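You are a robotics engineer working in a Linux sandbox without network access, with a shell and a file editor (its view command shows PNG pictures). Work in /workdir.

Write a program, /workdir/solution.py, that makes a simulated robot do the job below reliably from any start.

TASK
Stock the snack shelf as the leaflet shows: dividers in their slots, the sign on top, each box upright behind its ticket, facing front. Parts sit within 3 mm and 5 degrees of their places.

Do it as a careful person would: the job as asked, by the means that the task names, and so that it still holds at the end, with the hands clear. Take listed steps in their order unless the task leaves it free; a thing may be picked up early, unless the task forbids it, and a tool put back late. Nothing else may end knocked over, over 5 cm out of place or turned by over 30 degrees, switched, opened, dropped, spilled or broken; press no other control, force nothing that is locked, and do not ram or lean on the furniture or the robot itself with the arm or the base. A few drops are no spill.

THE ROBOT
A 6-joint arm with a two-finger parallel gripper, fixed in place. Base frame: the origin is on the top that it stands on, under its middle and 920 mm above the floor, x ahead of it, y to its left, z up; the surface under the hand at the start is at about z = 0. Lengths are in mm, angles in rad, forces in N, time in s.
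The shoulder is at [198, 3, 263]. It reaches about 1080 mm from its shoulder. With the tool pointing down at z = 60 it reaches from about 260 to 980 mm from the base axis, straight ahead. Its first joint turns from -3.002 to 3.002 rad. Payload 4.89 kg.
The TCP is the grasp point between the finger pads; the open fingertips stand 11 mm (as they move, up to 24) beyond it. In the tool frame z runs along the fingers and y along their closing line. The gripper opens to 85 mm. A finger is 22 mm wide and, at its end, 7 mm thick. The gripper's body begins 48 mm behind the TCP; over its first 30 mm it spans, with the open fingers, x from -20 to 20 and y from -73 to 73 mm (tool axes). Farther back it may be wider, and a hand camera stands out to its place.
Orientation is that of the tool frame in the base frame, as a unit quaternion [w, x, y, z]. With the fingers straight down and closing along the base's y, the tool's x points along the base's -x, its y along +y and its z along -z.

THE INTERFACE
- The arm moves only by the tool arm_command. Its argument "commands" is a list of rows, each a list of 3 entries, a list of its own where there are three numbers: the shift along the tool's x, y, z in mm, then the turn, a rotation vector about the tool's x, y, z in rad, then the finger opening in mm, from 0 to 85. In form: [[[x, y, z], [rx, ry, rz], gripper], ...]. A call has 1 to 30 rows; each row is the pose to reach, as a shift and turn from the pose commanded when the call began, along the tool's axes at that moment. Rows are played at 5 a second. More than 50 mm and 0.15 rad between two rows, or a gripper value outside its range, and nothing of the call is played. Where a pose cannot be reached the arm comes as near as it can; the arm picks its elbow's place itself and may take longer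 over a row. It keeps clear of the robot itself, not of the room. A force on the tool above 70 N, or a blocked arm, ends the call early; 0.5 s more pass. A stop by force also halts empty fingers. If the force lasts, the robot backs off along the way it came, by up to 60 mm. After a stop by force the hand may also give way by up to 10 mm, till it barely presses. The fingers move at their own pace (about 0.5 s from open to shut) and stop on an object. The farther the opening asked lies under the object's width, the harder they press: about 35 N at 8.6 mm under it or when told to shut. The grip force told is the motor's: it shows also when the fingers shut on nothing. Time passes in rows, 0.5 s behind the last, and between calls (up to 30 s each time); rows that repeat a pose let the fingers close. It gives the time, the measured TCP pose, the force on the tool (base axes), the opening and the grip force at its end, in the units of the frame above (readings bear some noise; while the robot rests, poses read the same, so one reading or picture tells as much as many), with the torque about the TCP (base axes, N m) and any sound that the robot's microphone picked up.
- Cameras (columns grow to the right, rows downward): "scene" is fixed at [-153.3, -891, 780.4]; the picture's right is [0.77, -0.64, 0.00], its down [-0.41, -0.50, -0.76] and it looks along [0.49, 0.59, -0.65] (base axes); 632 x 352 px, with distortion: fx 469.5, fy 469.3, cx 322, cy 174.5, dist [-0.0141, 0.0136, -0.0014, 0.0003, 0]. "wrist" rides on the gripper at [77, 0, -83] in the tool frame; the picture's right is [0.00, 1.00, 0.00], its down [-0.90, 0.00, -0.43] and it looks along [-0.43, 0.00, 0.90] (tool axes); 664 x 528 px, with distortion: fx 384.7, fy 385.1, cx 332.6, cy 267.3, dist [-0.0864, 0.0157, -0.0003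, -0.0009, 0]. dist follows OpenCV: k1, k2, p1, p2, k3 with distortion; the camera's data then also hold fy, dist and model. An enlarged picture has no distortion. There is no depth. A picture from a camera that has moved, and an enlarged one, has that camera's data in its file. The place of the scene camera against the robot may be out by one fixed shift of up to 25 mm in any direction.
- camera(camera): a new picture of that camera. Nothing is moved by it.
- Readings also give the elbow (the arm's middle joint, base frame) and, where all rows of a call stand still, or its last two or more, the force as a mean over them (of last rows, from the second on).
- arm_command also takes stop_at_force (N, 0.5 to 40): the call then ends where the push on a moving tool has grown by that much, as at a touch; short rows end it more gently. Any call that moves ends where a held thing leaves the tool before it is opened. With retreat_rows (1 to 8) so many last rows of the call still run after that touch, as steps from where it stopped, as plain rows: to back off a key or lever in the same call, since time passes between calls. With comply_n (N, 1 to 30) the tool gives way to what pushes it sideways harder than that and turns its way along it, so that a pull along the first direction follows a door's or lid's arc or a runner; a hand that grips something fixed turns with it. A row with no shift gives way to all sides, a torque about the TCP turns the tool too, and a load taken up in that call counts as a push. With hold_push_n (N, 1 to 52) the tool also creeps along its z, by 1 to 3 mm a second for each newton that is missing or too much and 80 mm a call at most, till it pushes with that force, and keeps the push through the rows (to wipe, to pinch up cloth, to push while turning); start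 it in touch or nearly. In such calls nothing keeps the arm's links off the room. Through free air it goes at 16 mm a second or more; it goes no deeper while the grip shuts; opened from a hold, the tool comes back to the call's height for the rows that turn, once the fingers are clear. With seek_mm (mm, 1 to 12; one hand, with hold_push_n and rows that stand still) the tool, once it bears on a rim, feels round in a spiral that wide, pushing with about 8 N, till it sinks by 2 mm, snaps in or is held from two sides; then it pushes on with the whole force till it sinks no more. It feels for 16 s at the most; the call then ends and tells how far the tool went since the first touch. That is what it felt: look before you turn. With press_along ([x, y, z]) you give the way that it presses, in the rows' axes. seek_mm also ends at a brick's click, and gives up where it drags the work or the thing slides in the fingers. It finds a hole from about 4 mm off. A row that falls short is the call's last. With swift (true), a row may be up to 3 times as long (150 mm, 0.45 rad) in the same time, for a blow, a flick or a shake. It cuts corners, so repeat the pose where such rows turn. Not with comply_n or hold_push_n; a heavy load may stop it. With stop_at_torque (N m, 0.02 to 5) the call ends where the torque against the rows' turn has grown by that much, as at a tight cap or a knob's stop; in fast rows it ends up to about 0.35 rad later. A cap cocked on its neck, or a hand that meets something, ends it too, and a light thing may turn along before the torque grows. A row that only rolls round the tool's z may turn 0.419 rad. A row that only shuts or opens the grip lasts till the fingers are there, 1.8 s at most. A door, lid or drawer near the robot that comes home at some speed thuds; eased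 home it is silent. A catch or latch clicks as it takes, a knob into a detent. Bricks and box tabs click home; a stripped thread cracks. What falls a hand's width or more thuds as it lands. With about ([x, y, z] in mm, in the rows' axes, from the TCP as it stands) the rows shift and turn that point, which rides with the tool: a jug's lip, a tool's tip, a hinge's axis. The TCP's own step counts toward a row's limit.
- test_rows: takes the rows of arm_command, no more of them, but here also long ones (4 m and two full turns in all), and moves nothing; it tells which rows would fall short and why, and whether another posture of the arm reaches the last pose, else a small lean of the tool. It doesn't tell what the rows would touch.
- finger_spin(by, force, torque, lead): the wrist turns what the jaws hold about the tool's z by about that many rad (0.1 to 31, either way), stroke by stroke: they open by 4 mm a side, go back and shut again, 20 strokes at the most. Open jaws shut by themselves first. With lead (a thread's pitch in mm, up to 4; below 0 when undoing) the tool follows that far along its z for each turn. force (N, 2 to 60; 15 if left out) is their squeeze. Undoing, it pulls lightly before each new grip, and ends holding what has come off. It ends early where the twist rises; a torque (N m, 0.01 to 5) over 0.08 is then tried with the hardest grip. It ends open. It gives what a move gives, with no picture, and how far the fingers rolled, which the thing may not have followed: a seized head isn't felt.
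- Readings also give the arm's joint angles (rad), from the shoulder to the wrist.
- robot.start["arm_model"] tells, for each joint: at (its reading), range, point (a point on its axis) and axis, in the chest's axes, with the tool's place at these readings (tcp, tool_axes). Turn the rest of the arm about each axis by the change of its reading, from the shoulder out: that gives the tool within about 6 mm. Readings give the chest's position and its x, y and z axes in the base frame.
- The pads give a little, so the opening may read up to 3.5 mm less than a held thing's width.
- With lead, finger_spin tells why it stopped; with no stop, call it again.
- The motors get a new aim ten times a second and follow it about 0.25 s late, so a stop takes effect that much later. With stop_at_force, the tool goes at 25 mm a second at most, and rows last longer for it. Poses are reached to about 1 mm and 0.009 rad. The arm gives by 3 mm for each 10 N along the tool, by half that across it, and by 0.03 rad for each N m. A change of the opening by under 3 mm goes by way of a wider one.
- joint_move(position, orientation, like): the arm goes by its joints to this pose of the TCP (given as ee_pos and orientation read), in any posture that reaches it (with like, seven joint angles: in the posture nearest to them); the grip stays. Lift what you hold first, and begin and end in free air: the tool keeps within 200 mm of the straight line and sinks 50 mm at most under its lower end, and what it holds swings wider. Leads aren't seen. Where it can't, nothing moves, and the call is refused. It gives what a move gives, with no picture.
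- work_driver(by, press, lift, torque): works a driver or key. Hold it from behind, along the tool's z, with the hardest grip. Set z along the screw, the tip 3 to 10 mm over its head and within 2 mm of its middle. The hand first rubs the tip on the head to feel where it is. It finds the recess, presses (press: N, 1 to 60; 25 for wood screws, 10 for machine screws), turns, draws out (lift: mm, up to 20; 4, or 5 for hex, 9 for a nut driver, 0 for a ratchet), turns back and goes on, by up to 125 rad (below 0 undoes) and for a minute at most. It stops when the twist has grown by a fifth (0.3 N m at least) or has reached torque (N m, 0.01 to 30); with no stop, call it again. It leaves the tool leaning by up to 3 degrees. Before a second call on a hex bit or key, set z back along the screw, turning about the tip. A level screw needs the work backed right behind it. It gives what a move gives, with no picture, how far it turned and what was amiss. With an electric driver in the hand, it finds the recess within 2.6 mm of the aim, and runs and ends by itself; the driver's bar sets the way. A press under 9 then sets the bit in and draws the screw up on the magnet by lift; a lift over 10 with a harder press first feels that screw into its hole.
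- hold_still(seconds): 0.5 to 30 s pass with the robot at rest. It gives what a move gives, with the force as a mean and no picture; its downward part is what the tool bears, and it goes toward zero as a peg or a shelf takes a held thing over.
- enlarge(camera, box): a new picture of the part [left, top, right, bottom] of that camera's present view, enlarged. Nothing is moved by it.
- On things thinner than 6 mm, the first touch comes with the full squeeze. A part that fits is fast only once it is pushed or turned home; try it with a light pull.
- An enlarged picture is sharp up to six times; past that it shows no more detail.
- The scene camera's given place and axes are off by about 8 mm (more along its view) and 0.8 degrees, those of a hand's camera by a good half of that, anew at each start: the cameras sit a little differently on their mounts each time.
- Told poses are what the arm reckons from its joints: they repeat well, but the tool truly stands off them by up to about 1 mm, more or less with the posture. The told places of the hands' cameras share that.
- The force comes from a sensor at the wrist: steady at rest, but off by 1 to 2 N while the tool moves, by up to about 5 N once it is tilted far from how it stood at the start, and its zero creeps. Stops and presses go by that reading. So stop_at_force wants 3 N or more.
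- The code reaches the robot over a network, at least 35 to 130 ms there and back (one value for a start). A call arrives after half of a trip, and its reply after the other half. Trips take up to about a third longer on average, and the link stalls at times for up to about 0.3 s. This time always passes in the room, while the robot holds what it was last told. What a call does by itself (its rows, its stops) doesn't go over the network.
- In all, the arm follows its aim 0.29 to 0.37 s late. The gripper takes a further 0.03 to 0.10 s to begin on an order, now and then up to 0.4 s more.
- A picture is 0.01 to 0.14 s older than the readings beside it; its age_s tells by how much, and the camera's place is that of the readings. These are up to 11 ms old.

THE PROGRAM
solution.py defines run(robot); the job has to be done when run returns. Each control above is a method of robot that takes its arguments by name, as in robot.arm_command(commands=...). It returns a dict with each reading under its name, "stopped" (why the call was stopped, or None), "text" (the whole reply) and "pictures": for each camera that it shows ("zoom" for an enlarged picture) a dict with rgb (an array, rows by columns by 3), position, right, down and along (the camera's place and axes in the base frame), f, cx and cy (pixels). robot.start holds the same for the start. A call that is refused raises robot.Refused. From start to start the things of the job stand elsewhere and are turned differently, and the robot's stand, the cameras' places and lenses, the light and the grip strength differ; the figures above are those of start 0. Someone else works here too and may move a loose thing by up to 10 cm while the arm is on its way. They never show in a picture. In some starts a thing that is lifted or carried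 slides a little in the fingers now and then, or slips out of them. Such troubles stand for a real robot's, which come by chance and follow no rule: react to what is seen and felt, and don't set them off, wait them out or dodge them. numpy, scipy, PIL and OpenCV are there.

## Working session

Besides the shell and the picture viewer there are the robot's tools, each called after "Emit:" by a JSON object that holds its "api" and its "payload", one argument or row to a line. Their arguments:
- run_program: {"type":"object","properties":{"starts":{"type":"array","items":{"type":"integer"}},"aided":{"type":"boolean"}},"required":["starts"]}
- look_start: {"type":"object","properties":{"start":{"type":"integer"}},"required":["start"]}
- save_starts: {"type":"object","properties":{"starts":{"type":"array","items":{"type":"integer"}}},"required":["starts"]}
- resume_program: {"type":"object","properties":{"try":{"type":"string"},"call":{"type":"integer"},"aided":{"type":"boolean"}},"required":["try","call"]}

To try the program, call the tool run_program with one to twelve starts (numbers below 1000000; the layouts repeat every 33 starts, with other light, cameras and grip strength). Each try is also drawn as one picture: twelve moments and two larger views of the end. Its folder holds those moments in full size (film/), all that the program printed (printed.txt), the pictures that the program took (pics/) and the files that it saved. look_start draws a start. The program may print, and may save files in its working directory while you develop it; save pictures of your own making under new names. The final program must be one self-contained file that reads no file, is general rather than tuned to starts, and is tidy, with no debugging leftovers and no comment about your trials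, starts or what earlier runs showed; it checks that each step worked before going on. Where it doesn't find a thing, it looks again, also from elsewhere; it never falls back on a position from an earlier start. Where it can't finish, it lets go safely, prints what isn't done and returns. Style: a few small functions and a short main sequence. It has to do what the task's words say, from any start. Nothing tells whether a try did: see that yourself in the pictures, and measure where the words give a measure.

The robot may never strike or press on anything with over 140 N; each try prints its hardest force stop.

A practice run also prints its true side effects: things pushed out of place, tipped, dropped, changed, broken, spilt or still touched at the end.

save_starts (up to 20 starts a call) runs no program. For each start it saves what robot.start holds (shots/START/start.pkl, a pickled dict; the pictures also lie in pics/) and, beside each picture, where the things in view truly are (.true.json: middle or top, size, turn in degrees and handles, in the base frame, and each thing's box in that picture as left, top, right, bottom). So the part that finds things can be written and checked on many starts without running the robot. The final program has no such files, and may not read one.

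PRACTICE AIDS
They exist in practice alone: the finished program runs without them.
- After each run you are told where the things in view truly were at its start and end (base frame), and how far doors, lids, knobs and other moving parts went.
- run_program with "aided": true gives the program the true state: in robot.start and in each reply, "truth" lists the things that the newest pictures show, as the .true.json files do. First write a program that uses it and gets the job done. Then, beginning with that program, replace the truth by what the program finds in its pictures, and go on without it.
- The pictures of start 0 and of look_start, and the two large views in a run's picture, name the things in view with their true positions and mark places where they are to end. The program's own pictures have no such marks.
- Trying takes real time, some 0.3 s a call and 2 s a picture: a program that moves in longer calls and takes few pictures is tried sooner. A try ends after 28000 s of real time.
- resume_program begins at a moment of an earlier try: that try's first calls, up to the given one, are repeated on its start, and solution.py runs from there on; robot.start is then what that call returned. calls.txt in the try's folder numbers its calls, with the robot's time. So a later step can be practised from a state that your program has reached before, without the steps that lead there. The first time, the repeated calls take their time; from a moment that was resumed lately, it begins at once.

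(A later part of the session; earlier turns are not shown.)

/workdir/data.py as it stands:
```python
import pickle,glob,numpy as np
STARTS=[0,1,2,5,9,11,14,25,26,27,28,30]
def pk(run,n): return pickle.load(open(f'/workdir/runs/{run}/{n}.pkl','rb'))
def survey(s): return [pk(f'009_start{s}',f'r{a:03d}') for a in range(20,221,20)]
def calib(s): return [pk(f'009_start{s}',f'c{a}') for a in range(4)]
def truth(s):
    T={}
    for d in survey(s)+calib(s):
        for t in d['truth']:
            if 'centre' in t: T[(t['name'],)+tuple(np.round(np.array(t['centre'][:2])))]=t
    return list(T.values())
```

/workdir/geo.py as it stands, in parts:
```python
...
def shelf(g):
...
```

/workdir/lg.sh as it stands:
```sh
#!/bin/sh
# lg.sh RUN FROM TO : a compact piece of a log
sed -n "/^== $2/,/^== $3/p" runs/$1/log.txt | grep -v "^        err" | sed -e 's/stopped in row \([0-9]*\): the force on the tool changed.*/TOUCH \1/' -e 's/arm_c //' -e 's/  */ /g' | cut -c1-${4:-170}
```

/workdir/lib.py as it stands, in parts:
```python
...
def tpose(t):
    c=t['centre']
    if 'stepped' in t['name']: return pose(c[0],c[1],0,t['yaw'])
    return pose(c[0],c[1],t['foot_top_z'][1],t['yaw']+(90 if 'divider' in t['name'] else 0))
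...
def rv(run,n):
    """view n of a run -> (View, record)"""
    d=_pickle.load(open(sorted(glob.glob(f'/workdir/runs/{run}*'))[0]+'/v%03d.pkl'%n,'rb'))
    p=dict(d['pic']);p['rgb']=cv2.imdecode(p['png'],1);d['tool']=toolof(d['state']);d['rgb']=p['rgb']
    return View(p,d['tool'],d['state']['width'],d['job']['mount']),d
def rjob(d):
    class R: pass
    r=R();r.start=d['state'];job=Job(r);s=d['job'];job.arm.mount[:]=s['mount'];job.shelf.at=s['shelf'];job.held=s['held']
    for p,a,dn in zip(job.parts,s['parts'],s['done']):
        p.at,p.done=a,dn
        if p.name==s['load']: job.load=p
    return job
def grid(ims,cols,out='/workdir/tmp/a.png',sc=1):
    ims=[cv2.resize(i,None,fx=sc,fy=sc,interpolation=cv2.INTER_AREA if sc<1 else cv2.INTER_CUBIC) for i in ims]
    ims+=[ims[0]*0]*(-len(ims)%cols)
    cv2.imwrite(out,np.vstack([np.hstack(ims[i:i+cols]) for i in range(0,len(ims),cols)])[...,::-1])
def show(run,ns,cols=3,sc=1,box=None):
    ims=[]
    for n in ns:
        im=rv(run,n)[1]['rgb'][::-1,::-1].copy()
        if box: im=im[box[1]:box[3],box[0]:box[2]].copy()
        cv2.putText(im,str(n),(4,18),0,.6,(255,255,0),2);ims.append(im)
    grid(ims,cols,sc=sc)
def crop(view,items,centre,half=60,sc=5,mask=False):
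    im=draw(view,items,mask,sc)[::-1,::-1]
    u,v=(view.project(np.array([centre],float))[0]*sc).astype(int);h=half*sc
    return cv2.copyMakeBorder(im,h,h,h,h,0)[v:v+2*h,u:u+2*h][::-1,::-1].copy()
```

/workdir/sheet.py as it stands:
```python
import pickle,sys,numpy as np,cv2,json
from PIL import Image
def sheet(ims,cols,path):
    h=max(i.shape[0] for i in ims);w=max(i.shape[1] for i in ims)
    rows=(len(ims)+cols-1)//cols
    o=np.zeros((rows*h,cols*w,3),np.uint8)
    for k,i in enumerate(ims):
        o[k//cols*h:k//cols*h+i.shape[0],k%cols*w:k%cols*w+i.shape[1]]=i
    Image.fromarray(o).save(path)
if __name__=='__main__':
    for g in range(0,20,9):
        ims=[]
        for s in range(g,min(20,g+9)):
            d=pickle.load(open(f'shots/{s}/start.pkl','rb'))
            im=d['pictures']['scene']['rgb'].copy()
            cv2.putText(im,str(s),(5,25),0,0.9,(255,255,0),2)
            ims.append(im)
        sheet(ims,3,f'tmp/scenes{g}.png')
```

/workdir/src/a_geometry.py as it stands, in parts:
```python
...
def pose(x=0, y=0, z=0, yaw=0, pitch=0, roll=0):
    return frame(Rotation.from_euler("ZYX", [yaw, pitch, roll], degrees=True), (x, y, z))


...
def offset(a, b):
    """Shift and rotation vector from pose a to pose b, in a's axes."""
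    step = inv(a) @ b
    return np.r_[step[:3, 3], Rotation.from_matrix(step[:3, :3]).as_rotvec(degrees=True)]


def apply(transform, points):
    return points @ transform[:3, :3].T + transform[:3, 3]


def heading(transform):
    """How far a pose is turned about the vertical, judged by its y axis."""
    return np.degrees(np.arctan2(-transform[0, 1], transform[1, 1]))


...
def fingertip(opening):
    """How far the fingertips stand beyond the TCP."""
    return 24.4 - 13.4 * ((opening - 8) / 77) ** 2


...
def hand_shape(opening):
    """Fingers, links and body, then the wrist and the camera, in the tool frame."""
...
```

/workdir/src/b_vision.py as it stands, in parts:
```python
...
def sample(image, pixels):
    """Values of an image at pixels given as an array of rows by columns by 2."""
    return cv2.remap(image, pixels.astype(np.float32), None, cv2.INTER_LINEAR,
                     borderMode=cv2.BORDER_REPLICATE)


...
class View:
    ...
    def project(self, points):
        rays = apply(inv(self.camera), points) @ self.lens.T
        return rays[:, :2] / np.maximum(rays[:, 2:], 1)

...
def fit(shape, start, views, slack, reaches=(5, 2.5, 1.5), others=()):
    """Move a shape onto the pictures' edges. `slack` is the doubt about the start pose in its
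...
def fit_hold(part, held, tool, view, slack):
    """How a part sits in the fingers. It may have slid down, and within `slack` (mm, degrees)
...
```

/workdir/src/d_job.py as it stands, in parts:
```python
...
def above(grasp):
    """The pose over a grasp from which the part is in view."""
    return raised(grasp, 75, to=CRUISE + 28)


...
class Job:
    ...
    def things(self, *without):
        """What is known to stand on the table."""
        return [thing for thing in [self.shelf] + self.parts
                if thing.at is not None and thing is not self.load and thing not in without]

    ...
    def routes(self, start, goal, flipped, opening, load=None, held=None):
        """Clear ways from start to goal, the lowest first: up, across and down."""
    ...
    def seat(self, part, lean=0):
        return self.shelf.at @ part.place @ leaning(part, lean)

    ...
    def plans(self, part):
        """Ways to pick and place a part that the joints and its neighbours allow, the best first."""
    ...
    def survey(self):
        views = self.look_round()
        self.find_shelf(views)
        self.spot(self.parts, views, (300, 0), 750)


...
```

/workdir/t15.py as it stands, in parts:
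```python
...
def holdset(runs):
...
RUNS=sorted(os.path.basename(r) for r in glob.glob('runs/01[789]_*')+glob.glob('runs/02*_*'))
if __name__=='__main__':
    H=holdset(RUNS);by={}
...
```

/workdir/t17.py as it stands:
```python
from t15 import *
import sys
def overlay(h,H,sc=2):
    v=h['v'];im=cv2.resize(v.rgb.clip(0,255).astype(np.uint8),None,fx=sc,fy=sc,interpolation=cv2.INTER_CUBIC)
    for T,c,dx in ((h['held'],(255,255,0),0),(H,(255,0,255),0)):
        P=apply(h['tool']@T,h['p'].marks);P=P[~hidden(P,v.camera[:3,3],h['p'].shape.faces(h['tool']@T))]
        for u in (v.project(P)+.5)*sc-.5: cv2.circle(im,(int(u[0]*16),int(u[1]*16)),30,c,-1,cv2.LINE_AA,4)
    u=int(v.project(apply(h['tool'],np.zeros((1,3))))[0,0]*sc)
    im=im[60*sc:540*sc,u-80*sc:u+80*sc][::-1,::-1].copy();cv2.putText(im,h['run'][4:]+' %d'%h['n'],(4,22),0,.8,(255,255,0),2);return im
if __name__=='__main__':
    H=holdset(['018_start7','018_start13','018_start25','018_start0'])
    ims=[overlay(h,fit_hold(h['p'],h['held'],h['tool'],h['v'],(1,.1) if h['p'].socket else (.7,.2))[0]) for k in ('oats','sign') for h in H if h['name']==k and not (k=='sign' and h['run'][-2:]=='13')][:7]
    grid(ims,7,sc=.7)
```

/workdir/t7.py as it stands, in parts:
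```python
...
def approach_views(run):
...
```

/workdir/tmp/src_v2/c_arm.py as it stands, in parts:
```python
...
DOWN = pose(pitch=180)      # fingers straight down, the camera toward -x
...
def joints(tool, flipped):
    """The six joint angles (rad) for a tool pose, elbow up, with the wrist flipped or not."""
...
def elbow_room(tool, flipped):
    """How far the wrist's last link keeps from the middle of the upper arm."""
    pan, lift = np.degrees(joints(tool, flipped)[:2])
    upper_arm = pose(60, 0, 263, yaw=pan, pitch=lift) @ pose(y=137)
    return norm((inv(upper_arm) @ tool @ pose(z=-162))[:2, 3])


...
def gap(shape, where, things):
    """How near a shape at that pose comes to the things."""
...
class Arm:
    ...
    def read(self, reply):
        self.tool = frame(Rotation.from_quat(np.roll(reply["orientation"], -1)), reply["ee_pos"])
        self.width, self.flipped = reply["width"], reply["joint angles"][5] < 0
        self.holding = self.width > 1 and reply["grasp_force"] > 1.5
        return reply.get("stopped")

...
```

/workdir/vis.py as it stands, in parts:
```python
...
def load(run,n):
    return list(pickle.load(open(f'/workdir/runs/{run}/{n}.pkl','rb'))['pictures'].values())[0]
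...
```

```bash
cd /workdir; python3 - <<'E'
from t17 import *
H=[h for h in holdset(['018_start7','018_start13','018_start25','018_start0','018_start1','018_start12']) if h['name']=='oats']
ims=[]
for h in H:
    for sl in ((3,.2),(6,.2),(3,2.5)):
        R,m=fit_hold(h['p'],h['held'],h['tool'],h['v'],sl);print(h['run'],offset(h['held'],R)[[0,2,4]].round(1),round(m,2),end='   ')
    v,d=rv(h['run'],h['n']-1);j=rjob(d);p=[p for p in j.parts if p.name=='oats'][0]
    print([ (t['centre'],t['yaw']) for t in d['truth'] if 'oat' in t['name']], h['p'].at[:3,3].round(1))
    ims.append(crop(v,[(p.outline,h['p'].at)],h['p'].at[:3,3],half=90,sc=2))
grid(ims,4)
E
```

```text
018_start7 [ -2.9 -20.3  -0. ] 0.43   018_start7 [ -2.9 -20.3  -0. ] 0.43   018_start7 [ -8.2 -26.5 -10. ] 0.61   [] [ 291.8 -421.3   96.1]
018_start7 [-1.5 -2.7 -0. ] 0.57   018_start7 [-1.5 -2.7 -0. ] 0.57   018_start7 [-1.7  1.  -7.5] 0.66   [] [ 293.7 -432.3   96.1]
018_start13 [-3.  -5.4 -0.1] 0.55   018_start13 [-3.  -5.4 -0.1] 0.55   018_start13 [-3.2 -3.7 -5. ] 0.61   [([278.0, -420.0, 50.0], 12.0)] [ 278.  -419.5   96.1]
018_start25 [-2.2 -4.3  0.1] 0.6   018_start25 [-1.8 -2.6 -0.8] 0.62   018_start25 [-1.9 -2.8 -1.2] 0.64   [] [ 278.2 -615.7   96.1]
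018_start0 [-0.7 -0.3  0.1] 0.7   018_start0 [-0.3  1.  -0.8] 0.69   018_start0 [-0.5 -0.1  0.6] 0.72   [] [ 287.  -585.6   96.1]
018_start1 [-0.  -0.3 -0.2] 0.51   018_start1 [-0.  -0.3 -0.2] 0.51   018_start1 [-0.2 -0.3 -0.6] 0.53   [] [ 557.  -146.4   95.9]
018_start12 [ 0.8 -7.7  0.6] 0.59   018_start12 [ 1.7 -7.   0.8] 0.58   018_start12 [ 0.9 -7.7  0.6] 0.59   [] [ 305.6 -402.3   96. ]
```

View /workdir/tmp/a.png

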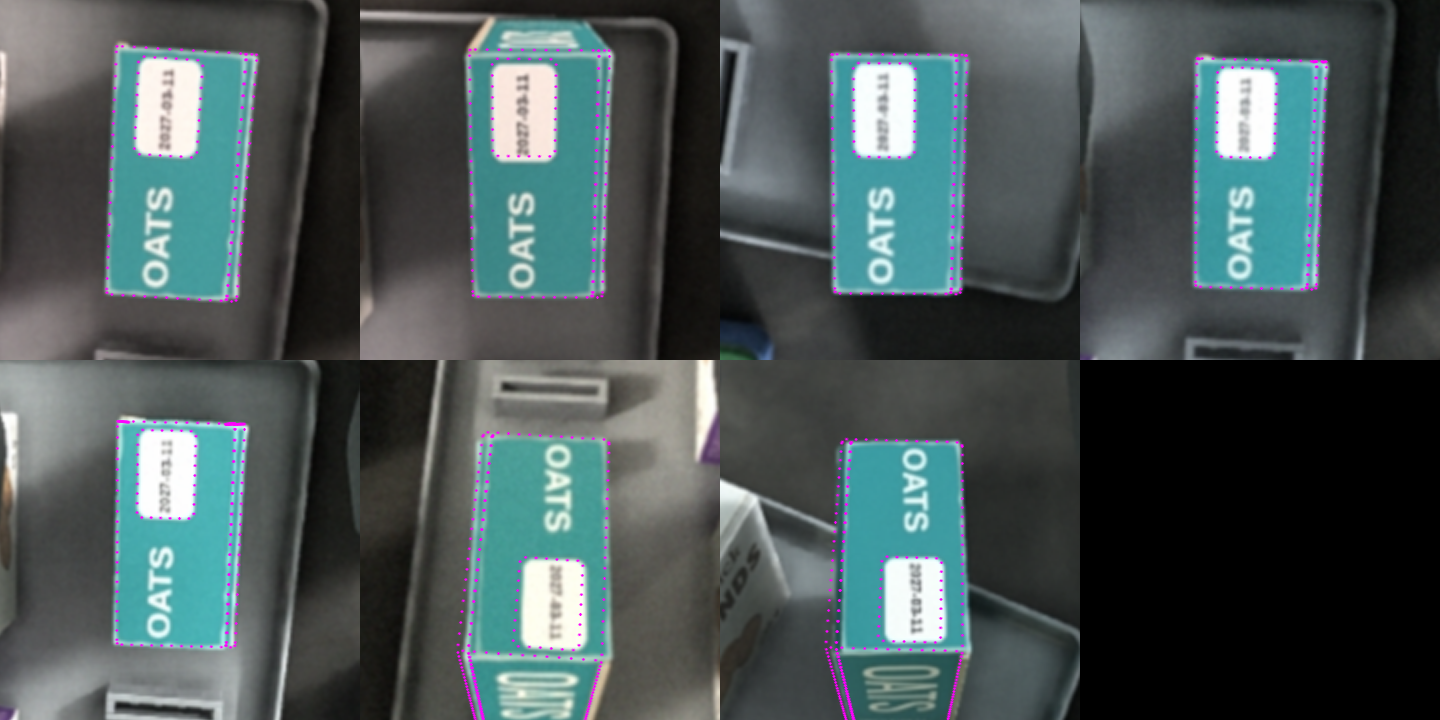

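```bash
cd /workdir; ./lg.sh 018_start1 "cheese" "gummies" 170 | grep -v "view\|track_shelf" | head -40;  ./lg.sh 018_start1 "mints" "toffee" 170 | grep -v "view\|track_shelf" | head -9; ./lg.sh 018_start7 "fig" "almonds" 170 | head -6
```

```text
== cheese bites (551.7 47.1 104.4 | 171.5) real 987 cpu 64
 plan flip True lean 3 pick [0. 0. 8.7 0. 0. 0. ] at (551.7 47.1 104.4 | 171.5)
 #364 n=14 t=559 [552.1, 48.0, 171.0] F [-0.8, -0.1, -0.3] w 60.0 0.0 
 fit sightings [-2.5 0.4 3.3] [-2.4 0.4 3.3] [ 0. 2.4 -178.3] [0.7, 0.81, 0.52]
 #366 n=6 t=561 [554.7, 46.2, 136.2] F [-0.8, -0.1, -0.3] w 44.0 0.0 
 #367 n=10 t=564 [553.9, 46.2, 96.0] F [-0.6, 0.0, -0.3] w 44.0 0.1 
 #368 n=3 t=565 [553.9, 46.2, 96.1] F [-0.5, 0.1, -0.1] w 29.6 13.5 
 #369 n=5 t=567 [554.3, 46.0, 120.7] F [-0.5, 0.3, -1.3] w 29.6 12.4 
 #371 n=24 t=572 [392.0, 75.9, 285.0] F [-0.3, 0.4, -0.9] w 29.6 13.1 
 fit check_hold [2.3 2. 0.8] match 0.46
 #373 n=2 t=574 [391.3, 75.5, 284.7] F [-0.4, 0.0, -1.0] w 29.6 12.9 
 #374 n=25 t=578 [390.7, 76.5, 203.2] F [-0.5, 0.0, -0.6] w 29.6 12.8 TOUCH 19
 fit check_hold [ 2.2 -2.3 -3.1] match 0.60
 lower miss [ 2.2 1.8 33. -0.1 -3.2 -0. ]
!! TROUBLE cheese bites no way there
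 #377 n=24 t=584 [558.5, 46.0, 197.0] F [-0.3, 0.2, -0.4] w 29.6 12.5 
 fit check_hold [-1.8 0.3 0.6] match 0.66
 #379 n=2 t=585 [556.5, 45.8, 196.8] F [-0.7, 0.0, -0.5] w 29.6 12.9 
 #380 n=24 t=590 [556.6, 46.6, 104.0] F [-0.5, 0.1, 0.2] w 29.6 12.9 TOUCH 21
 fit check_hold [-0. -0.3 -0. ] match 0.59
 lower miss [ 0.3 -0.5 7.4 0.1 -0.3 0. ]
 #382 n=3 t=592 [556.5, 46.6, 103.9] F [-0.3, 0.3, -0.4] w 40.0 0.1 
 #383 n=5 t=594 [556.7, 46.5, 149.0] F [-0.4, 0.3, -0.4] w 40.0 0.1 
== cheese bites (554.2 46.3 104.4 | 174.8) real 1062 cpu 66
 plan flip True lean 3 pick [0. 0. 8.7 0. 0. 0. ] at (554.2 46.3 104.4 | 174.8)
 #386 n=2 t=596 [554.2, 46.8, 171.1] F [-0.4, 0.0, -0.5] w 60.0 0.0 
 fit sightings [ -6.8 5.9 -179.2] [0.4, 0.43, 0.34]
 plan flip True lean 3 pick [ -0. -0. 8.7 -0. -0. -180. ] at (560.6 39.9 104.4 | -4.4)
 #390 n=2 t=598 [560.4, 39.0, 170.0] F [-0.8, 0.7, 0.0] w 60.0 0.0 
 fit sightings [ 2.3 -1.5 -1.9] [0.39, 0.43, 0.42]
 #392 n=5 t=600 [562.9, 38.5, 136.0] F [-0.3, 0.6, -0.3] w 44.0 0.2 
 #393 n=10 t=602 [563.3, 38.4, 125.2] F [0.5, 0.3, 1.1] w 44.4 0.8 TOUCH 4
!! TROUBLE cheese bites TOUCH 4
 #394 n=3 t=603 [563.2, 38.3, 125.4] F [-0.5, 0.4, 0.2] w 44.4 0.2 
 #395 n=3 t=604 [562.8, 38.6, 146.2] F [-0.7, 0.2, -0.8] w 44.0 0.0 
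== gummies (-51.1 457.2 64.0 | -40.3) real 1082 cpu 68
== mints (90.3 427.2 74.0 | -41.0) real 1132 cpu 70
 plan flip True lean 7 pick [-12. 0. 8.7 0. 0. 0. ] at (90.3 427.2 74.0 | -41.0)
 #417 n=9 t=639 [99.8, 418.9, 146.1] F [-0.4, 0.3, 0.1] w 60.0 0.1 
 fit sightings [-0.2 -0.9 -0. ] [-0.3 -0.9 -0. ] [ -1.4 0.7 179.6] [0.66, 0.79, 0.57]
 #419 n=5 t=641 [98.9, 418.8, 105.1] F [0.0, 0.3, -0.1] w 44.0 0.1 
 #420 n=9 t=643 [98.9, 418.8, 85.4] F [-0.2, 0.2, -0.4] w 44.0 0.0 TOUCH 6
!! TROUBLE mints TOUCH 6
 #421 n=3 t=644 [98.8, 418.7, 85.4] F [-0.3, 0.0, -0.4] w 44.0 0.0 
 #422 n=6 t=646 [98.7, 419.1, 145.8] F [0.0, 0.7, -0.3] w 44.0 0.0 
== fig rolls (353.8 -290.4 78.3 | -88.8) real 1247 cpu 71
 plan flip True lean 0 pick [-4. 0. 9. 0. 10. 0.] at (353.8 -290.4 78.3 | -88.8)
!! TROUBLE fig rolls no way there
 #471 n=3 t=720 [318.2, 50.4, 156.7] F [0.9, -0.6, -0.2] w 59.7 0.0 
 #472 n=2 t=721 [318.2, 50.4, 156.7] F [0.9, -0.9, 0.0] w 59.7 0.1 
== fig rolls (353.8 -290.4 78.3 | -88.8) real 1252 cpu 72
```

```bash
cd /workdir; python3 - <<'E'
from lib import *
show('018_start1',[66,67,70,71,77,83],cols=3,sc=.75)
for run,n in (('018_start1',77),):
    v,d=rv(run,n);j=rjob(d)
    print([(t['name'],t.get('centre'),t.get('yaw'),t.get('tilt')) for t in d['truth'] if 'divider' not in t['name']])
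    print([(p.name,p.at[:3,3].round().tolist(),round(heading(p.at))) for p in j.parts if p.at is not None and not p.done])
E
grep TRUTH runs/018_start*/log.txt | python3 -c "
import sys,re
for l in sys.stdin:
    m=re.findall(r'\[([^\]]*)\]',l);a,b=[eval('['+x+']') for x in m[:2]]
    if abs(a[2]-b[2])<3 and a[2]<60: print(l.strip()[9:150])
"
```

```text
[('stepped snack shelf', [277.0, 185.0, 56.0], -49.0, 0), ('gummy box', [126.0, 278.0, 52.0], -49.0, 0), ('mint box', [89.0, 428.0, 39.0], -41.0, 0), ('toffee box', [129.0, 479.0, 37.0], -123.0, 0), ('fig roll box', [514.0, -9.0, 41.0], -45.0, 0), ('almond box', [598.0, -86.0, 38.0], -41.0, 0), ('pretzel box', [194.0, 314.0, 128.0], -49.0, 0), ('wafer box', [250.0, 250.0, 126.0], -50.0, 0), ('cocoa box', [301.0, 191.0, 130.0], -50.0, 0)]
[('cheese bites', [563.0, 38.0, 104.0], -6), ('mints', [90.0, 427.0, 74.0], -41), ('toffee', [130.0, 479.0, 70.0], -123), ('fig rolls', [514.0, -10.0, 78.0], -45), ('almonds', [598.0, -87.0, 72.0], -42)]
start0/log.txt:      TRUTH gummy box [375.0, -344.0, 53.0] 86.0 -> [371.0, -344.0, 52.0] 86.0 0
start0/log.txt:      TRUTH mint box [380.0, -271.0, 59.0] 86.0 -> [374.0, -270.0, 57.0] 86.0 0
start0/log.txt:      TRUTH toffee box [386.0, -190.0, 57.0] 86.0 -> [382.0, -190.0, 55.0] 86.0 0
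start0/log.txt:      TRUTH almond box [398.0, -16.0, 58.0] 86.0 -> [393.0, -16.0, 56.0] 86.0 0
start1/log.txt:      TRUTH gummy box [122.0, 276.0, 53.0] -49.0 -> [126.0, 278.0, 52.0] -49.0 0
start1/log.txt:      TRUTH toffee box [224.0, 158.0, 56.0] -49.0 -> [227.0, 160.0, 55.0] -49.0 0
start1/log.txt:      TRUTH almond box [598.0, -86.0, 38.0] -41.0 -> [604.0, -77.0, 38.0] -42.0 0
start13/log.txt:      TRUTH gummy box [325.0, 150.0, 53.0] -94.0 -> [328.0, 150.0, 52.0] -94.0 0
start13/log.txt:      TRUTH mint box [318.0, 77.0, 59.0] -95.0 -> [323.0, 76.0, 57.0] -95.0 0
start13/log.txt:      TRUTH toffee box [312.0, -5.0, 57.0] -94.0 -> [316.0, -5.0, 55.0] -94.0 0
start13/log.txt:      TRUTH almond box [300.0, -177.0, 58.0] -94.0 -> [305.0, -178.0, 56.0] -94.0 0
start25/log.txt:      TRUTH gummy box [299.0, 256.0, 34.0] -148.0 -> [296.0, 256.0, 34.0] -148.0 0
start25/log.txt:      TRUTH toffee box [440.0, 139.0, 37.0] -94.0 -> [437.0, 139.0, 37.0] -94.0 0
start25/log.txt:      TRUTH pretzel box [466.0, 234.0, 54.0] -104.0 -> [463.0, 234.0, 54.0] -104.0 0
start25/log.txt:      TRUTH toffee box [263.0, -155.0, 57.0] -89.0 -> [267.0, -155.0, 55.0] -89.0 0
start7/log.txt:      TRUTH mint box [322.0, 131.0, 58.0] -91.0 -> [327.0, 131.0, 57.0] -92.0 0
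start7/log.txt:      TRUTH toffee box [322.0, 49.0, 57.0] -91.0 -> [327.0, 49.0, 55.0] -91.0 0
```

View /workdir/tmp/a.png

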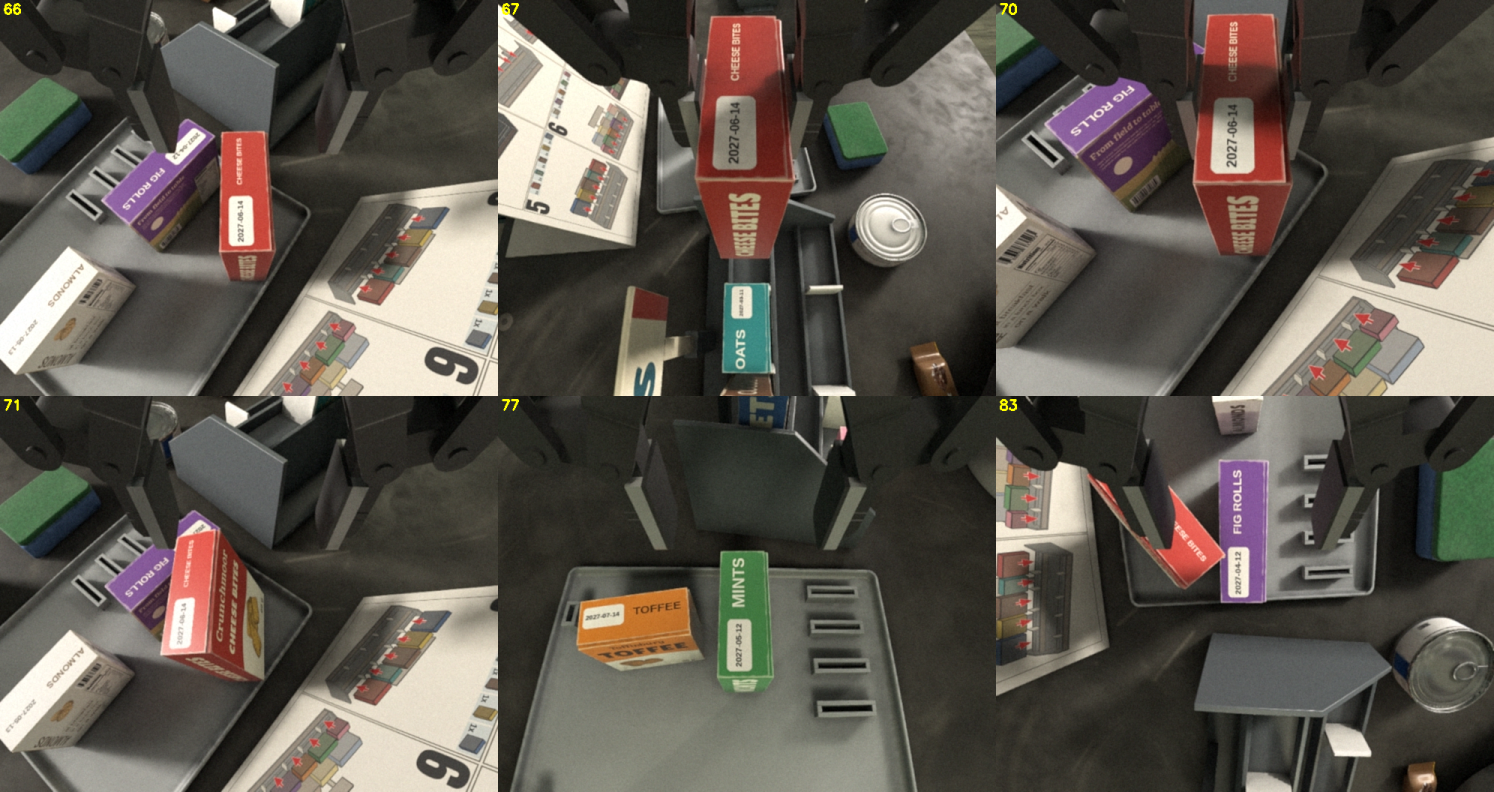

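```bash
cd /workdir; cat > moved.py <<'E'
"""things that moved without being carried"""
import glob,pickle,sys,numpy as np
for a in sys.argv[1:]:
  for r in sorted(glob.glob(f'runs/{a}*')):
    first={};out=[]
    for f in sorted(glob.glob(r+'/v*.pkl')):
        d=pickle.load(open(f,'rb'))
        for t in d['truth'] or []:
            n=t['name'];c=t.get('centre') or t.get('top')
            if c is None or 'divider' in n: continue
            if 'tray' in n or 'can' in n: n+=str(int(c[1]>50))+str(int(c[1]>-260))
            c=np.array(c)
            if n not in first: first[n]=c
            elif 8<np.linalg.norm(c-first[n])<130 and abs(c[2]-first[n][2])<3:
                out.append((f[-7:-4],n,first[n].tolist(),c.tolist()));first[n]=c
    print(r,out)
E
python3 moved.py 014 017 018; python3 - <<'E'
import pickle
d=pickle.load(open('/workdir/runs/018_start1/v003.pkl','rb'))
for t in d['truth']:
    if 'box' not in t['name'] and 'divider' not in t['name']: print(t)
E
```

```text
runs/014_start4 [('063', 'pretzel box', [378.0, 458.0, 54.0], [378.0, 470.0, 54.0]), ('069', 'wafer box', [307.0, 446.0, 52.0], [305.0, 465.0, 52.0]), ('087', 'cocoa box', [436.0, -405.0, 56.0], [434.0, -388.0, 56.0])]
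runs/014_start5 [('099', 'cocoa box', [419.0, -417.0, 56.0], [418.0, -406.0, 56.0]), ('106', 'cocoa box', [418.0, -406.0, 56.0], [419.0, -397.0, 56.0]), ('139', 'almond box', [339.0, -425.0, 38.0], [344.0, -418.0, 38.0])]
runs/017_start3 []
runs/017_start6 []
runs/018_start0 []
runs/018_start1 [('084', 'almond box', [597.0, -85.0, 38.0], [604.0, -77.0, 38.0])]
runs/018_start10 []
runs/018_start12 []
runs/018_start13 []
runs/018_start25 []
runs/018_start7 []
runs/018_start8 []
{'name': 'stepped snack shelf', 'centre': [277.0, 185.0, 56.0], 'size': [406.0, 153.0, 112.0], 'yaw': -49.0, 'tilt': 0, 'foot_top_z': [0.0, 112.0]}
```

```bash
cd /workdir; python3 - <<'E'
import glob,pickle,json,numpy as np,re
for r in sorted(glob.glob('runs/01[478]_*')):
    s=int(r.split('start')[1]);T={}
    for f in glob.glob(f'shots/{s}/**/*.true.json',recursive=True):
        d=json.load(open(f)); d=d if isinstance(d,list) else d.get('things',d)
        for t in d:
            if 'box' in t['name'] and 'centre' in t: T[t['name']]=np.array(t['centre'])
    seen=set();out=[]
    for f in sorted(glob.glob(r+'/v*.pkl'))[:14]:
        for t in pickle.load(open(f,'rb'))['truth'] or []:
            if t['name'] in T and t['name'] not in seen:
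                seen.add(t['name'])
                if np.linalg.norm(T[t['name']]-t['centre'])>3: out.append((t['name'],T[t['name']],t['centre']))
    print(r,len(T),len(seen),out)
E
cat > tmp/dbg0.py <<'E'
from lib import *
import pickle
S,P=pickle.load(open('tmp/world0.pkl','rb'))
class R: pass
r=R();r.start=survey(0)[0]['state'];job=Job(r);job.shelf.at=S
for p,a in zip(job.parts,P): p.at=a
p=min(job.parts[:8],key=lambda p:norm(p.at[:2,3]-(290,-422)))
print(p.at[:3,3],apply(inv(S),p.at[:3,3]))
for op in (18,10):
  for tilt in (-40,-20,0,20,40):
    print(op,tilt,[[round(gap(hand_shape(op),p.at@pose(0,0,-d,pitch=tilt)@DOWN@pose(z=-fingertip(4)),[t]),1) for t in (job.shelf,)] for d in (27,22,17,13,9)])
E
python3 -c "exec(open('tmp/dbg0.py').read())"
```

```text
runs/014_start4 8 8 []
runs/014_start5 8 8 []
runs/017_start3 8 8 []
runs/017_start6 8 8 []
runs/018_start0 8 8 []
runs/018_start1 8 8 []
runs/018_start10 8 8 []
runs/018_start12 8 8 []
runs/018_start13 8 8 []
runs/018_start25 8 8 []
runs/018_start7 8 8 []
runs/018_start8 8 8 []
[ 290.4  -421.76   56.14] [-253.05   19.42   54.87]
18 -40 [[np.float64(-9.4)], [np.float64(-7.2)], [np.float64(-5.1)], [np.float64(-3.4)], [np.float64(-1.7)]]
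18 -20 [[np.float64(-11.8)], [np.float64(-9.2)], [np.float64(-6.6)], [np.float64(-4.6)], [np.float64(-2.5)]]
18 0 [[np.float64(-10.0)], [np.float64(-7.4)], [np.float64(-4.7)], [np.float64(-2.7)], [np.float64(-0.5)]]
18 20 [[np.float64(-12.6)], [np.float64(-10.0)], [np.float64(-7.5)], [np.float64(-5.4)], [np.float64(-3.4)]]
18 40 [[np.float64(-12.0)], [np.float64(-12.0)], [np.float64(-11.2)], [np.float64(-9.5)], [np.float64(-7.8)]]
10 -40 [[np.float64(-7.7)], [np.float64(-5.5)], [np.float64(-3.2)], [np.float64(-1.3)], [np.float64(0.5)]]
10 -20 [[np.float64(-10.4)], [np.float64(-7.6)], [np.float64(-4.9)], [np.float64(-2.6)], [np.float64(-0.4)]]
10 0 [[np.float64(-8.7)], [np.float64(-5.8)], [np.float64(-3.0)], [np.float64(-0.6)], [np.float64(1.2)]]
10 20 [[np.float64(-11.6)], [np.float64(-8.8)], [np.float64(-6.0)], [np.float64(-4.1)], [np.float64(-2.4)]]
10 40 [[np.float64(-11.0)], [np.float64(-11.0)], [np.float64(-10.1)], [np.float64(-8.3)], [np.float64(-6.5)]]
```

```bash
cd /workdir; python3 - <<'E'
from lib import *
n=len(glob.glob('runs/018_start7/v*.pkl'))
v,d=rv('018_start7',n);j=rjob(d);j.parts[16].at=j.seat(j.parts[16]);p=j.parts[17];a=j.arm
print(a.tool[:3,3],heading(a.tool),a.flipped,joints(a.tool,a.flipped),d['state']['joint angles'])
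for plan in islice(j.plans(p),3):
    g=p.at@plan.pick
    print(plan.flipped,plan.lean,joints(g,plan.flipped),joints(above(g),plan.flipped),heading(g))
    for goal,op in ((g,0),(above(g),60)):
        print(op,len(list(j.routes(a.tool,goal,plan.flipped,op))))
E
grep -n -B3 -A3 "fig rolls no way" runs/018_start7/log.txt | head -12 | cut -c1-200
```

```text
[318.1  50.5 156.7] -91.24322712268066 True [-0.4   0.04  2.33 -0.66 -1.52 -1.94] [-0.4, 0.037, 0.0, 2.328, -0.663, -1.518, -1.944]
True 0 [-1.16  0.69  1.74 -0.87 -1.5  -2.75] [-1.16  0.56  1.71 -1.03 -1.5  -2.75] -88.75532422350523
0 2
60 0
True 0 [-1.16  0.69  1.74 -0.87 -1.5   0.39] [-1.16  0.56  1.71 -1.03 -1.5   0.39] 91.24467577649477
0 1
60 0
True 3 [-1.16  0.69  1.74 -0.87 -1.5  -2.75] [-1.16  0.56  1.71 -1.03 -1.5  -2.75] -88.75532422350523
0 2
60 0
806-     fit verify [0.4 2.2 0.1] [0.4 2.2 0. ] [   0.2    4.4 -179.9] [0.78, 0.91, 0.52]
807-== fig rolls (353.8 -290.4 78.3 | -88.8) real 1247 cpu 71
808-  plan flip True lean 0 pick [-4.  0.  9.  0. 10.  0.] at (353.8 -290.4 78.3 | -88.8)
809:!! TROUBLE fig rolls no way there
810-   #471 arm_c n=3 t=720 [318.2, 50.4, 156.7] F [0.9, -0.6, -0.2] w 59.7 0.0  
811-        err [ 0.1 -0.1  0. ] [-0.  0.  0.] dz
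812-   #472 arm_c n=2 t=721 [318.2, 50.4, 156.7] F [0.9, -0.9, 0.0] w 59.7 0.1  
813-        err [0. 0. 0.] [-0.  0.  0.] dz
814-== fig rolls (353.8 -290.4 78.3 | -88.8) real 1252 cpu 72
815-  plan flip True lean 0 pick [-4.  0.  9.  0. 10.  0.] at (353.8 -290.4 78.3 | -88.8)
816:!! TROUBLE fig rolls no way there
817-   #474 arm_c n=3 t=723 [318.2, 50.4, 156.7] F [0.9, -0.6, -0.3] w 59.7 0.0  
```

```bash
cd /workdir; cat > t18.py <<'E'
from t15 import *
def almond_views():
    out=[]
    for run in ['014_start5','014_start4']+RUNS:
        for name,n,kind in approach_views(run):
            if name=='almonds' and kind in('sightings','verify'):
                v,d=rv(run,n);j=rjob(d);p=j.parts[-1]
                tr=[tpose(t) for t in d['truth'] if 'almond' in t['name'] and 'yaw' in t and t['tilt']<2]
                if tr: out.append((run,n,v,j,p,tr[0]))
    return out
def lid(v,T,w=40,h=19,k=4):
    gx,gy=np.meshgrid(np.arange(-w,w,1/k),np.arange(h,-h,-1/k))
    return sample(v.rgb,v.project(apply(T,np.c_[gx.ravel(),gy.ravel(),0*gx.ravel()])).reshape(*gx.shape,2))
if __name__=='__main__':
    ims=[]
    for run,n,v,j,p,T in almond_views():
        T=fit(p.shape,T,[v],(1,1,.3,0,0,1),(1.5,1))[0]
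        im=lid(v,T).clip(0,255).astype(np.uint8);cv2.putText(im,run+' %d'%n,(2,12),0,.45,(255,0,0),1);ims.append(im)
    grid(ims,4)
E
python3 t18.py
```

```text
(no output)
```

View /workdir/tmp/a.png

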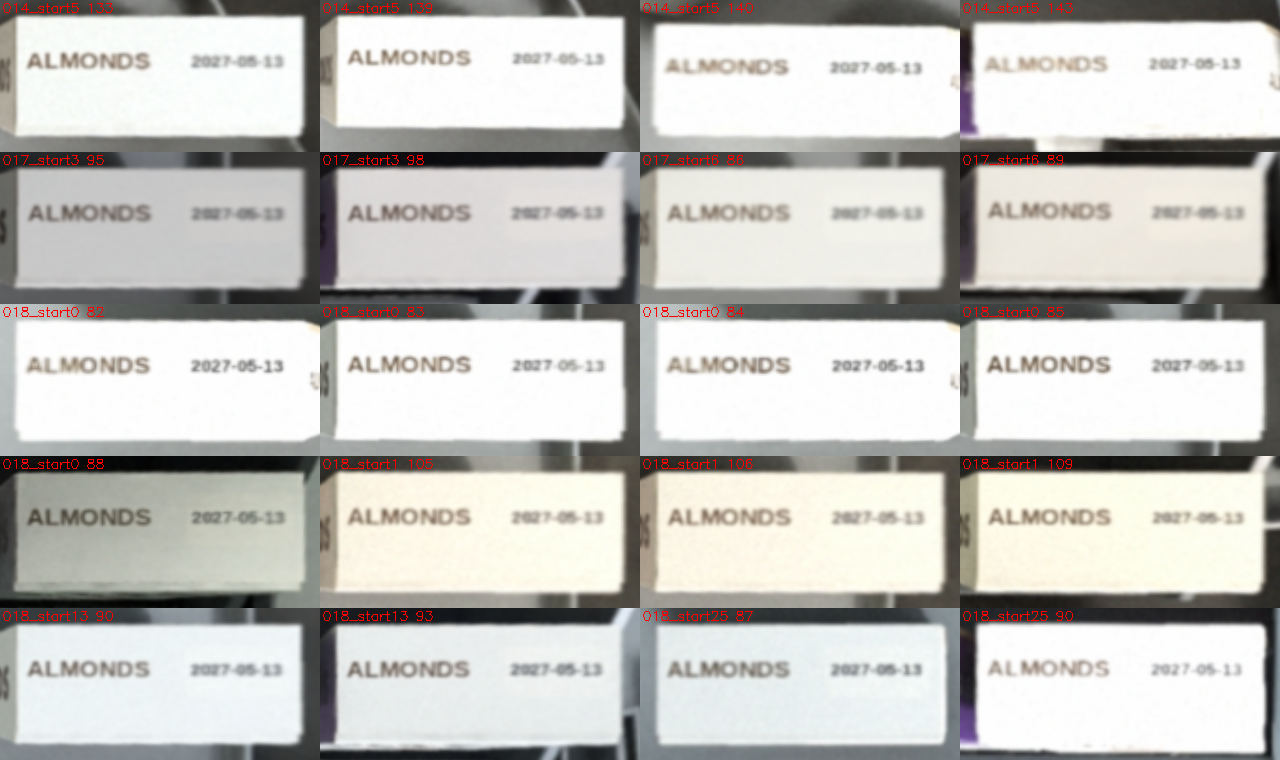

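```bash
cd /workdir; grep " test:" runs/018_start25/log.txt | sed -e 's/#[0-9]*//; s/[0-9]\+/N/g' | sort | uniq -c | sort -rn | head -6 | cut -c1-300; grep " test:" runs/018_start25/log.txt | sed -n '12p;40p;70p' | cut -c1-300; grep "plan flip" runs/018_start25/log.txt | tail -4;  grep " test:" runs/018_start1/log.txt | sed -n '1p;4p;10p' | cut -c1-300; python3 - <<'E'
from lib import *
v,d=rv('018_start25',78);j=rjob(d)
for i in (14,15):
    p=j.parts[i]
    for lean in (9,5,0,-4,-8,-12):
        print(p.name,lean,[(round(elbow_room(T,True)),round(joints(T,True)[2],2),round(gap(hand_shape(30),T,j.things(p)))) for d_ in (40,28) for side in (0,180) for T in [j.seat(p,lean)@pose(yaw=side)@pose(0,0,-d_)@DOWN@pose(z=-23)]])
E
```

```text
     27     test: would fall short: row N (row N: the arm would meet the robot's body; short by N.N mm and N.N rad; no clear posture reaches the last pose from here; it does with the tool turned by [N.N, N.N, -N.N] rad about the base axes)
     26     test: would fall short: row N, N, N, N, N, N, N (row N: the arm would meet the robot's body; short by N.N mm and N.N rad; no clear posture reaches the last pose from here; it does with the tool turned by [N.N, N.N, N.N] rad about the base axes)
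     19     test: would fall short: row N, N, N, N, N (row N: the arm would meet the robot's body; short by N.N mm and N.N rad; another posture of the arm reaches the last pose)
     14     test: would fall short: row N, N, N, N, N (row N: the arm would meet the robot's body; short by N.N mm and N.N rad; no clear posture reaches the last pose from here; it does with the tool turned by [N.N, N.N, N.N] rad about the base axes)
     12     test: would fall short: row N, N, N, N, N (row N: the arm would meet the robot's body; short by N.N mm and N.N rad; no clear posture reaches the last pose from here; it does with the tool turned by [-N.N, N.N, -N.N] rad about the base axes)
     10     test: would fall short: row N, N, N, N, N, N (row N: the arm would meet the robot's body; short by N.N mm and N.N rad; no clear posture reaches the last pose from here; it does with the tool turned by [-N.N, N.N, -N.N] rad about the base axes)
   #386 test: would fall short: row 14 (row 14: the arm would meet the robot's body; short by 86.0 mm and 0.0 rad; no clear posture reaches the last pose from here; it does with the tool turned by [0.0, 0.262, -0.052] rad about the base axes)
   #433 test: would fall short: row 2, 8, 9, 10, 11, 12, 13 (row 2: the arm would meet the robot's body; short by 12.0 mm and 0.052 rad; no clear posture reaches the last pose from here; it does with the tool turned by [0.0, 0.262, 0.052] rad about the base axes)
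   #463 test: would fall short: row 12 (row 12: the arm would meet the robot's body; short by 33.0 mm and 0.0 rad; no clear posture reaches the last pose from here; it does with the tool turned by [0.017, 0.227, -0.122] rad about the base axes)
  plan flip True lean 5 pick [ 16.   0.  -3.   0. -10.   0.] at (298.2 256.6 64.1 | -147.6)
  plan flip True lean 7 pick [  -0.    -0.     8.7   -0.    -0.  -180. ] at (439.3 139.4 70.1 | -93.9)
  plan flip True lean 7 pick [   4.     0.     9.    15.7    0.  -179.3] at (355.4 -494.7 78.3 | -94.8)
  plan flip True lean 7 pick [   8.     0.    10.1   31.3    0.  -177.3] at (349.9 -608.7 72.0 | -91.0)
   #131 test: would fall short: row 7, 8, 9, 10, 11, 12, 13 (row 7: joint 6 at its end (1 is at the shoulder); short by 11.0 mm and 0.506 rad; another posture of the arm reaches the last pose)
   #254 test: would fall short: row 15 (row 15: the arm would meet the robot's body; short by 3.0 mm and 0.0 rad; another posture of the arm reaches the last pose)
   #281 test: would fall short: row 10, 11, 12, 13, 14 (row 10: the arm would meet the robot's body; short by 29.0 mm and 0.07 rad; another posture of the arm reaches the last pose)
gummies 9 [(98, np.float64(2.67), 6), (98, np.float64(2.67), 6), (92, np.float64(2.67), 13), (92, np.float64(2.67), 13)]
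gummies 5 [(129, np.float64(2.59), 4), (129, np.float64(2.59), 4), (125, np.float64(2.59), 5), (125, np.float64(2.59), 5)]
gummies 0 [(158, np.float64(2.5), -6), (158, np.float64(2.5), -6), (156, np.float64(2.5), -6), (156, np.float64(2.5), -6)]
gummies -4 [(178, np.float64(2.44), -15), (178, np.float64(2.44), -15), (176, np.float64(2.43), -15), (176, np.float64(2.43), -15)]
gummies -8 [(194, np.float64(2.38), -15), (194, np.float64(2.38), -15), (194, np.float64(2.37), -14), (194, np.float64(2.37), -14)]
gummies -12 [(209, np.float64(2.32), -13), (209, np.float64(2.32), -15), (209, np.float64(2.31), -15), (209, np.float64(2.31), -16)]
mints 9 [(119, np.float64(2.6), 12), (119, np.float64(2.6), 12), (115, np.float64(2.6), 13), (115, np.float64(2.6), 13)]
mints 5 [(145, np.float64(2.53), 5), (145, np.float64(2.53), 5), (142, np.float64(2.53), 6), (142, np.float64(2.53), 6)]
mints 0 [(173, np.float64(2.45), -6), (173, np.float64(2.45), -6), (171, np.float64(2.45), -6), (171, np.float64(2.45), -6)]
mints -4 [(191, np.float64(2.39), -15), (191, np.float64(2.39), -15), (190, np.float64(2.39), -15), (190, np.float64(2.39), -15)]
mints -8 [(208, np.float64(2.34), -15), (208, np.float64(2.34), -15), (207, np.float64(2.33), -15), (207, np.float64(2.33), -15)]
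mints -12 [(222, np.float64(2.28), -15), (222, np.float64(2.28), -16), (222, np.float64(2.27), -18), (222, np.float64(2.27), -18)]
```

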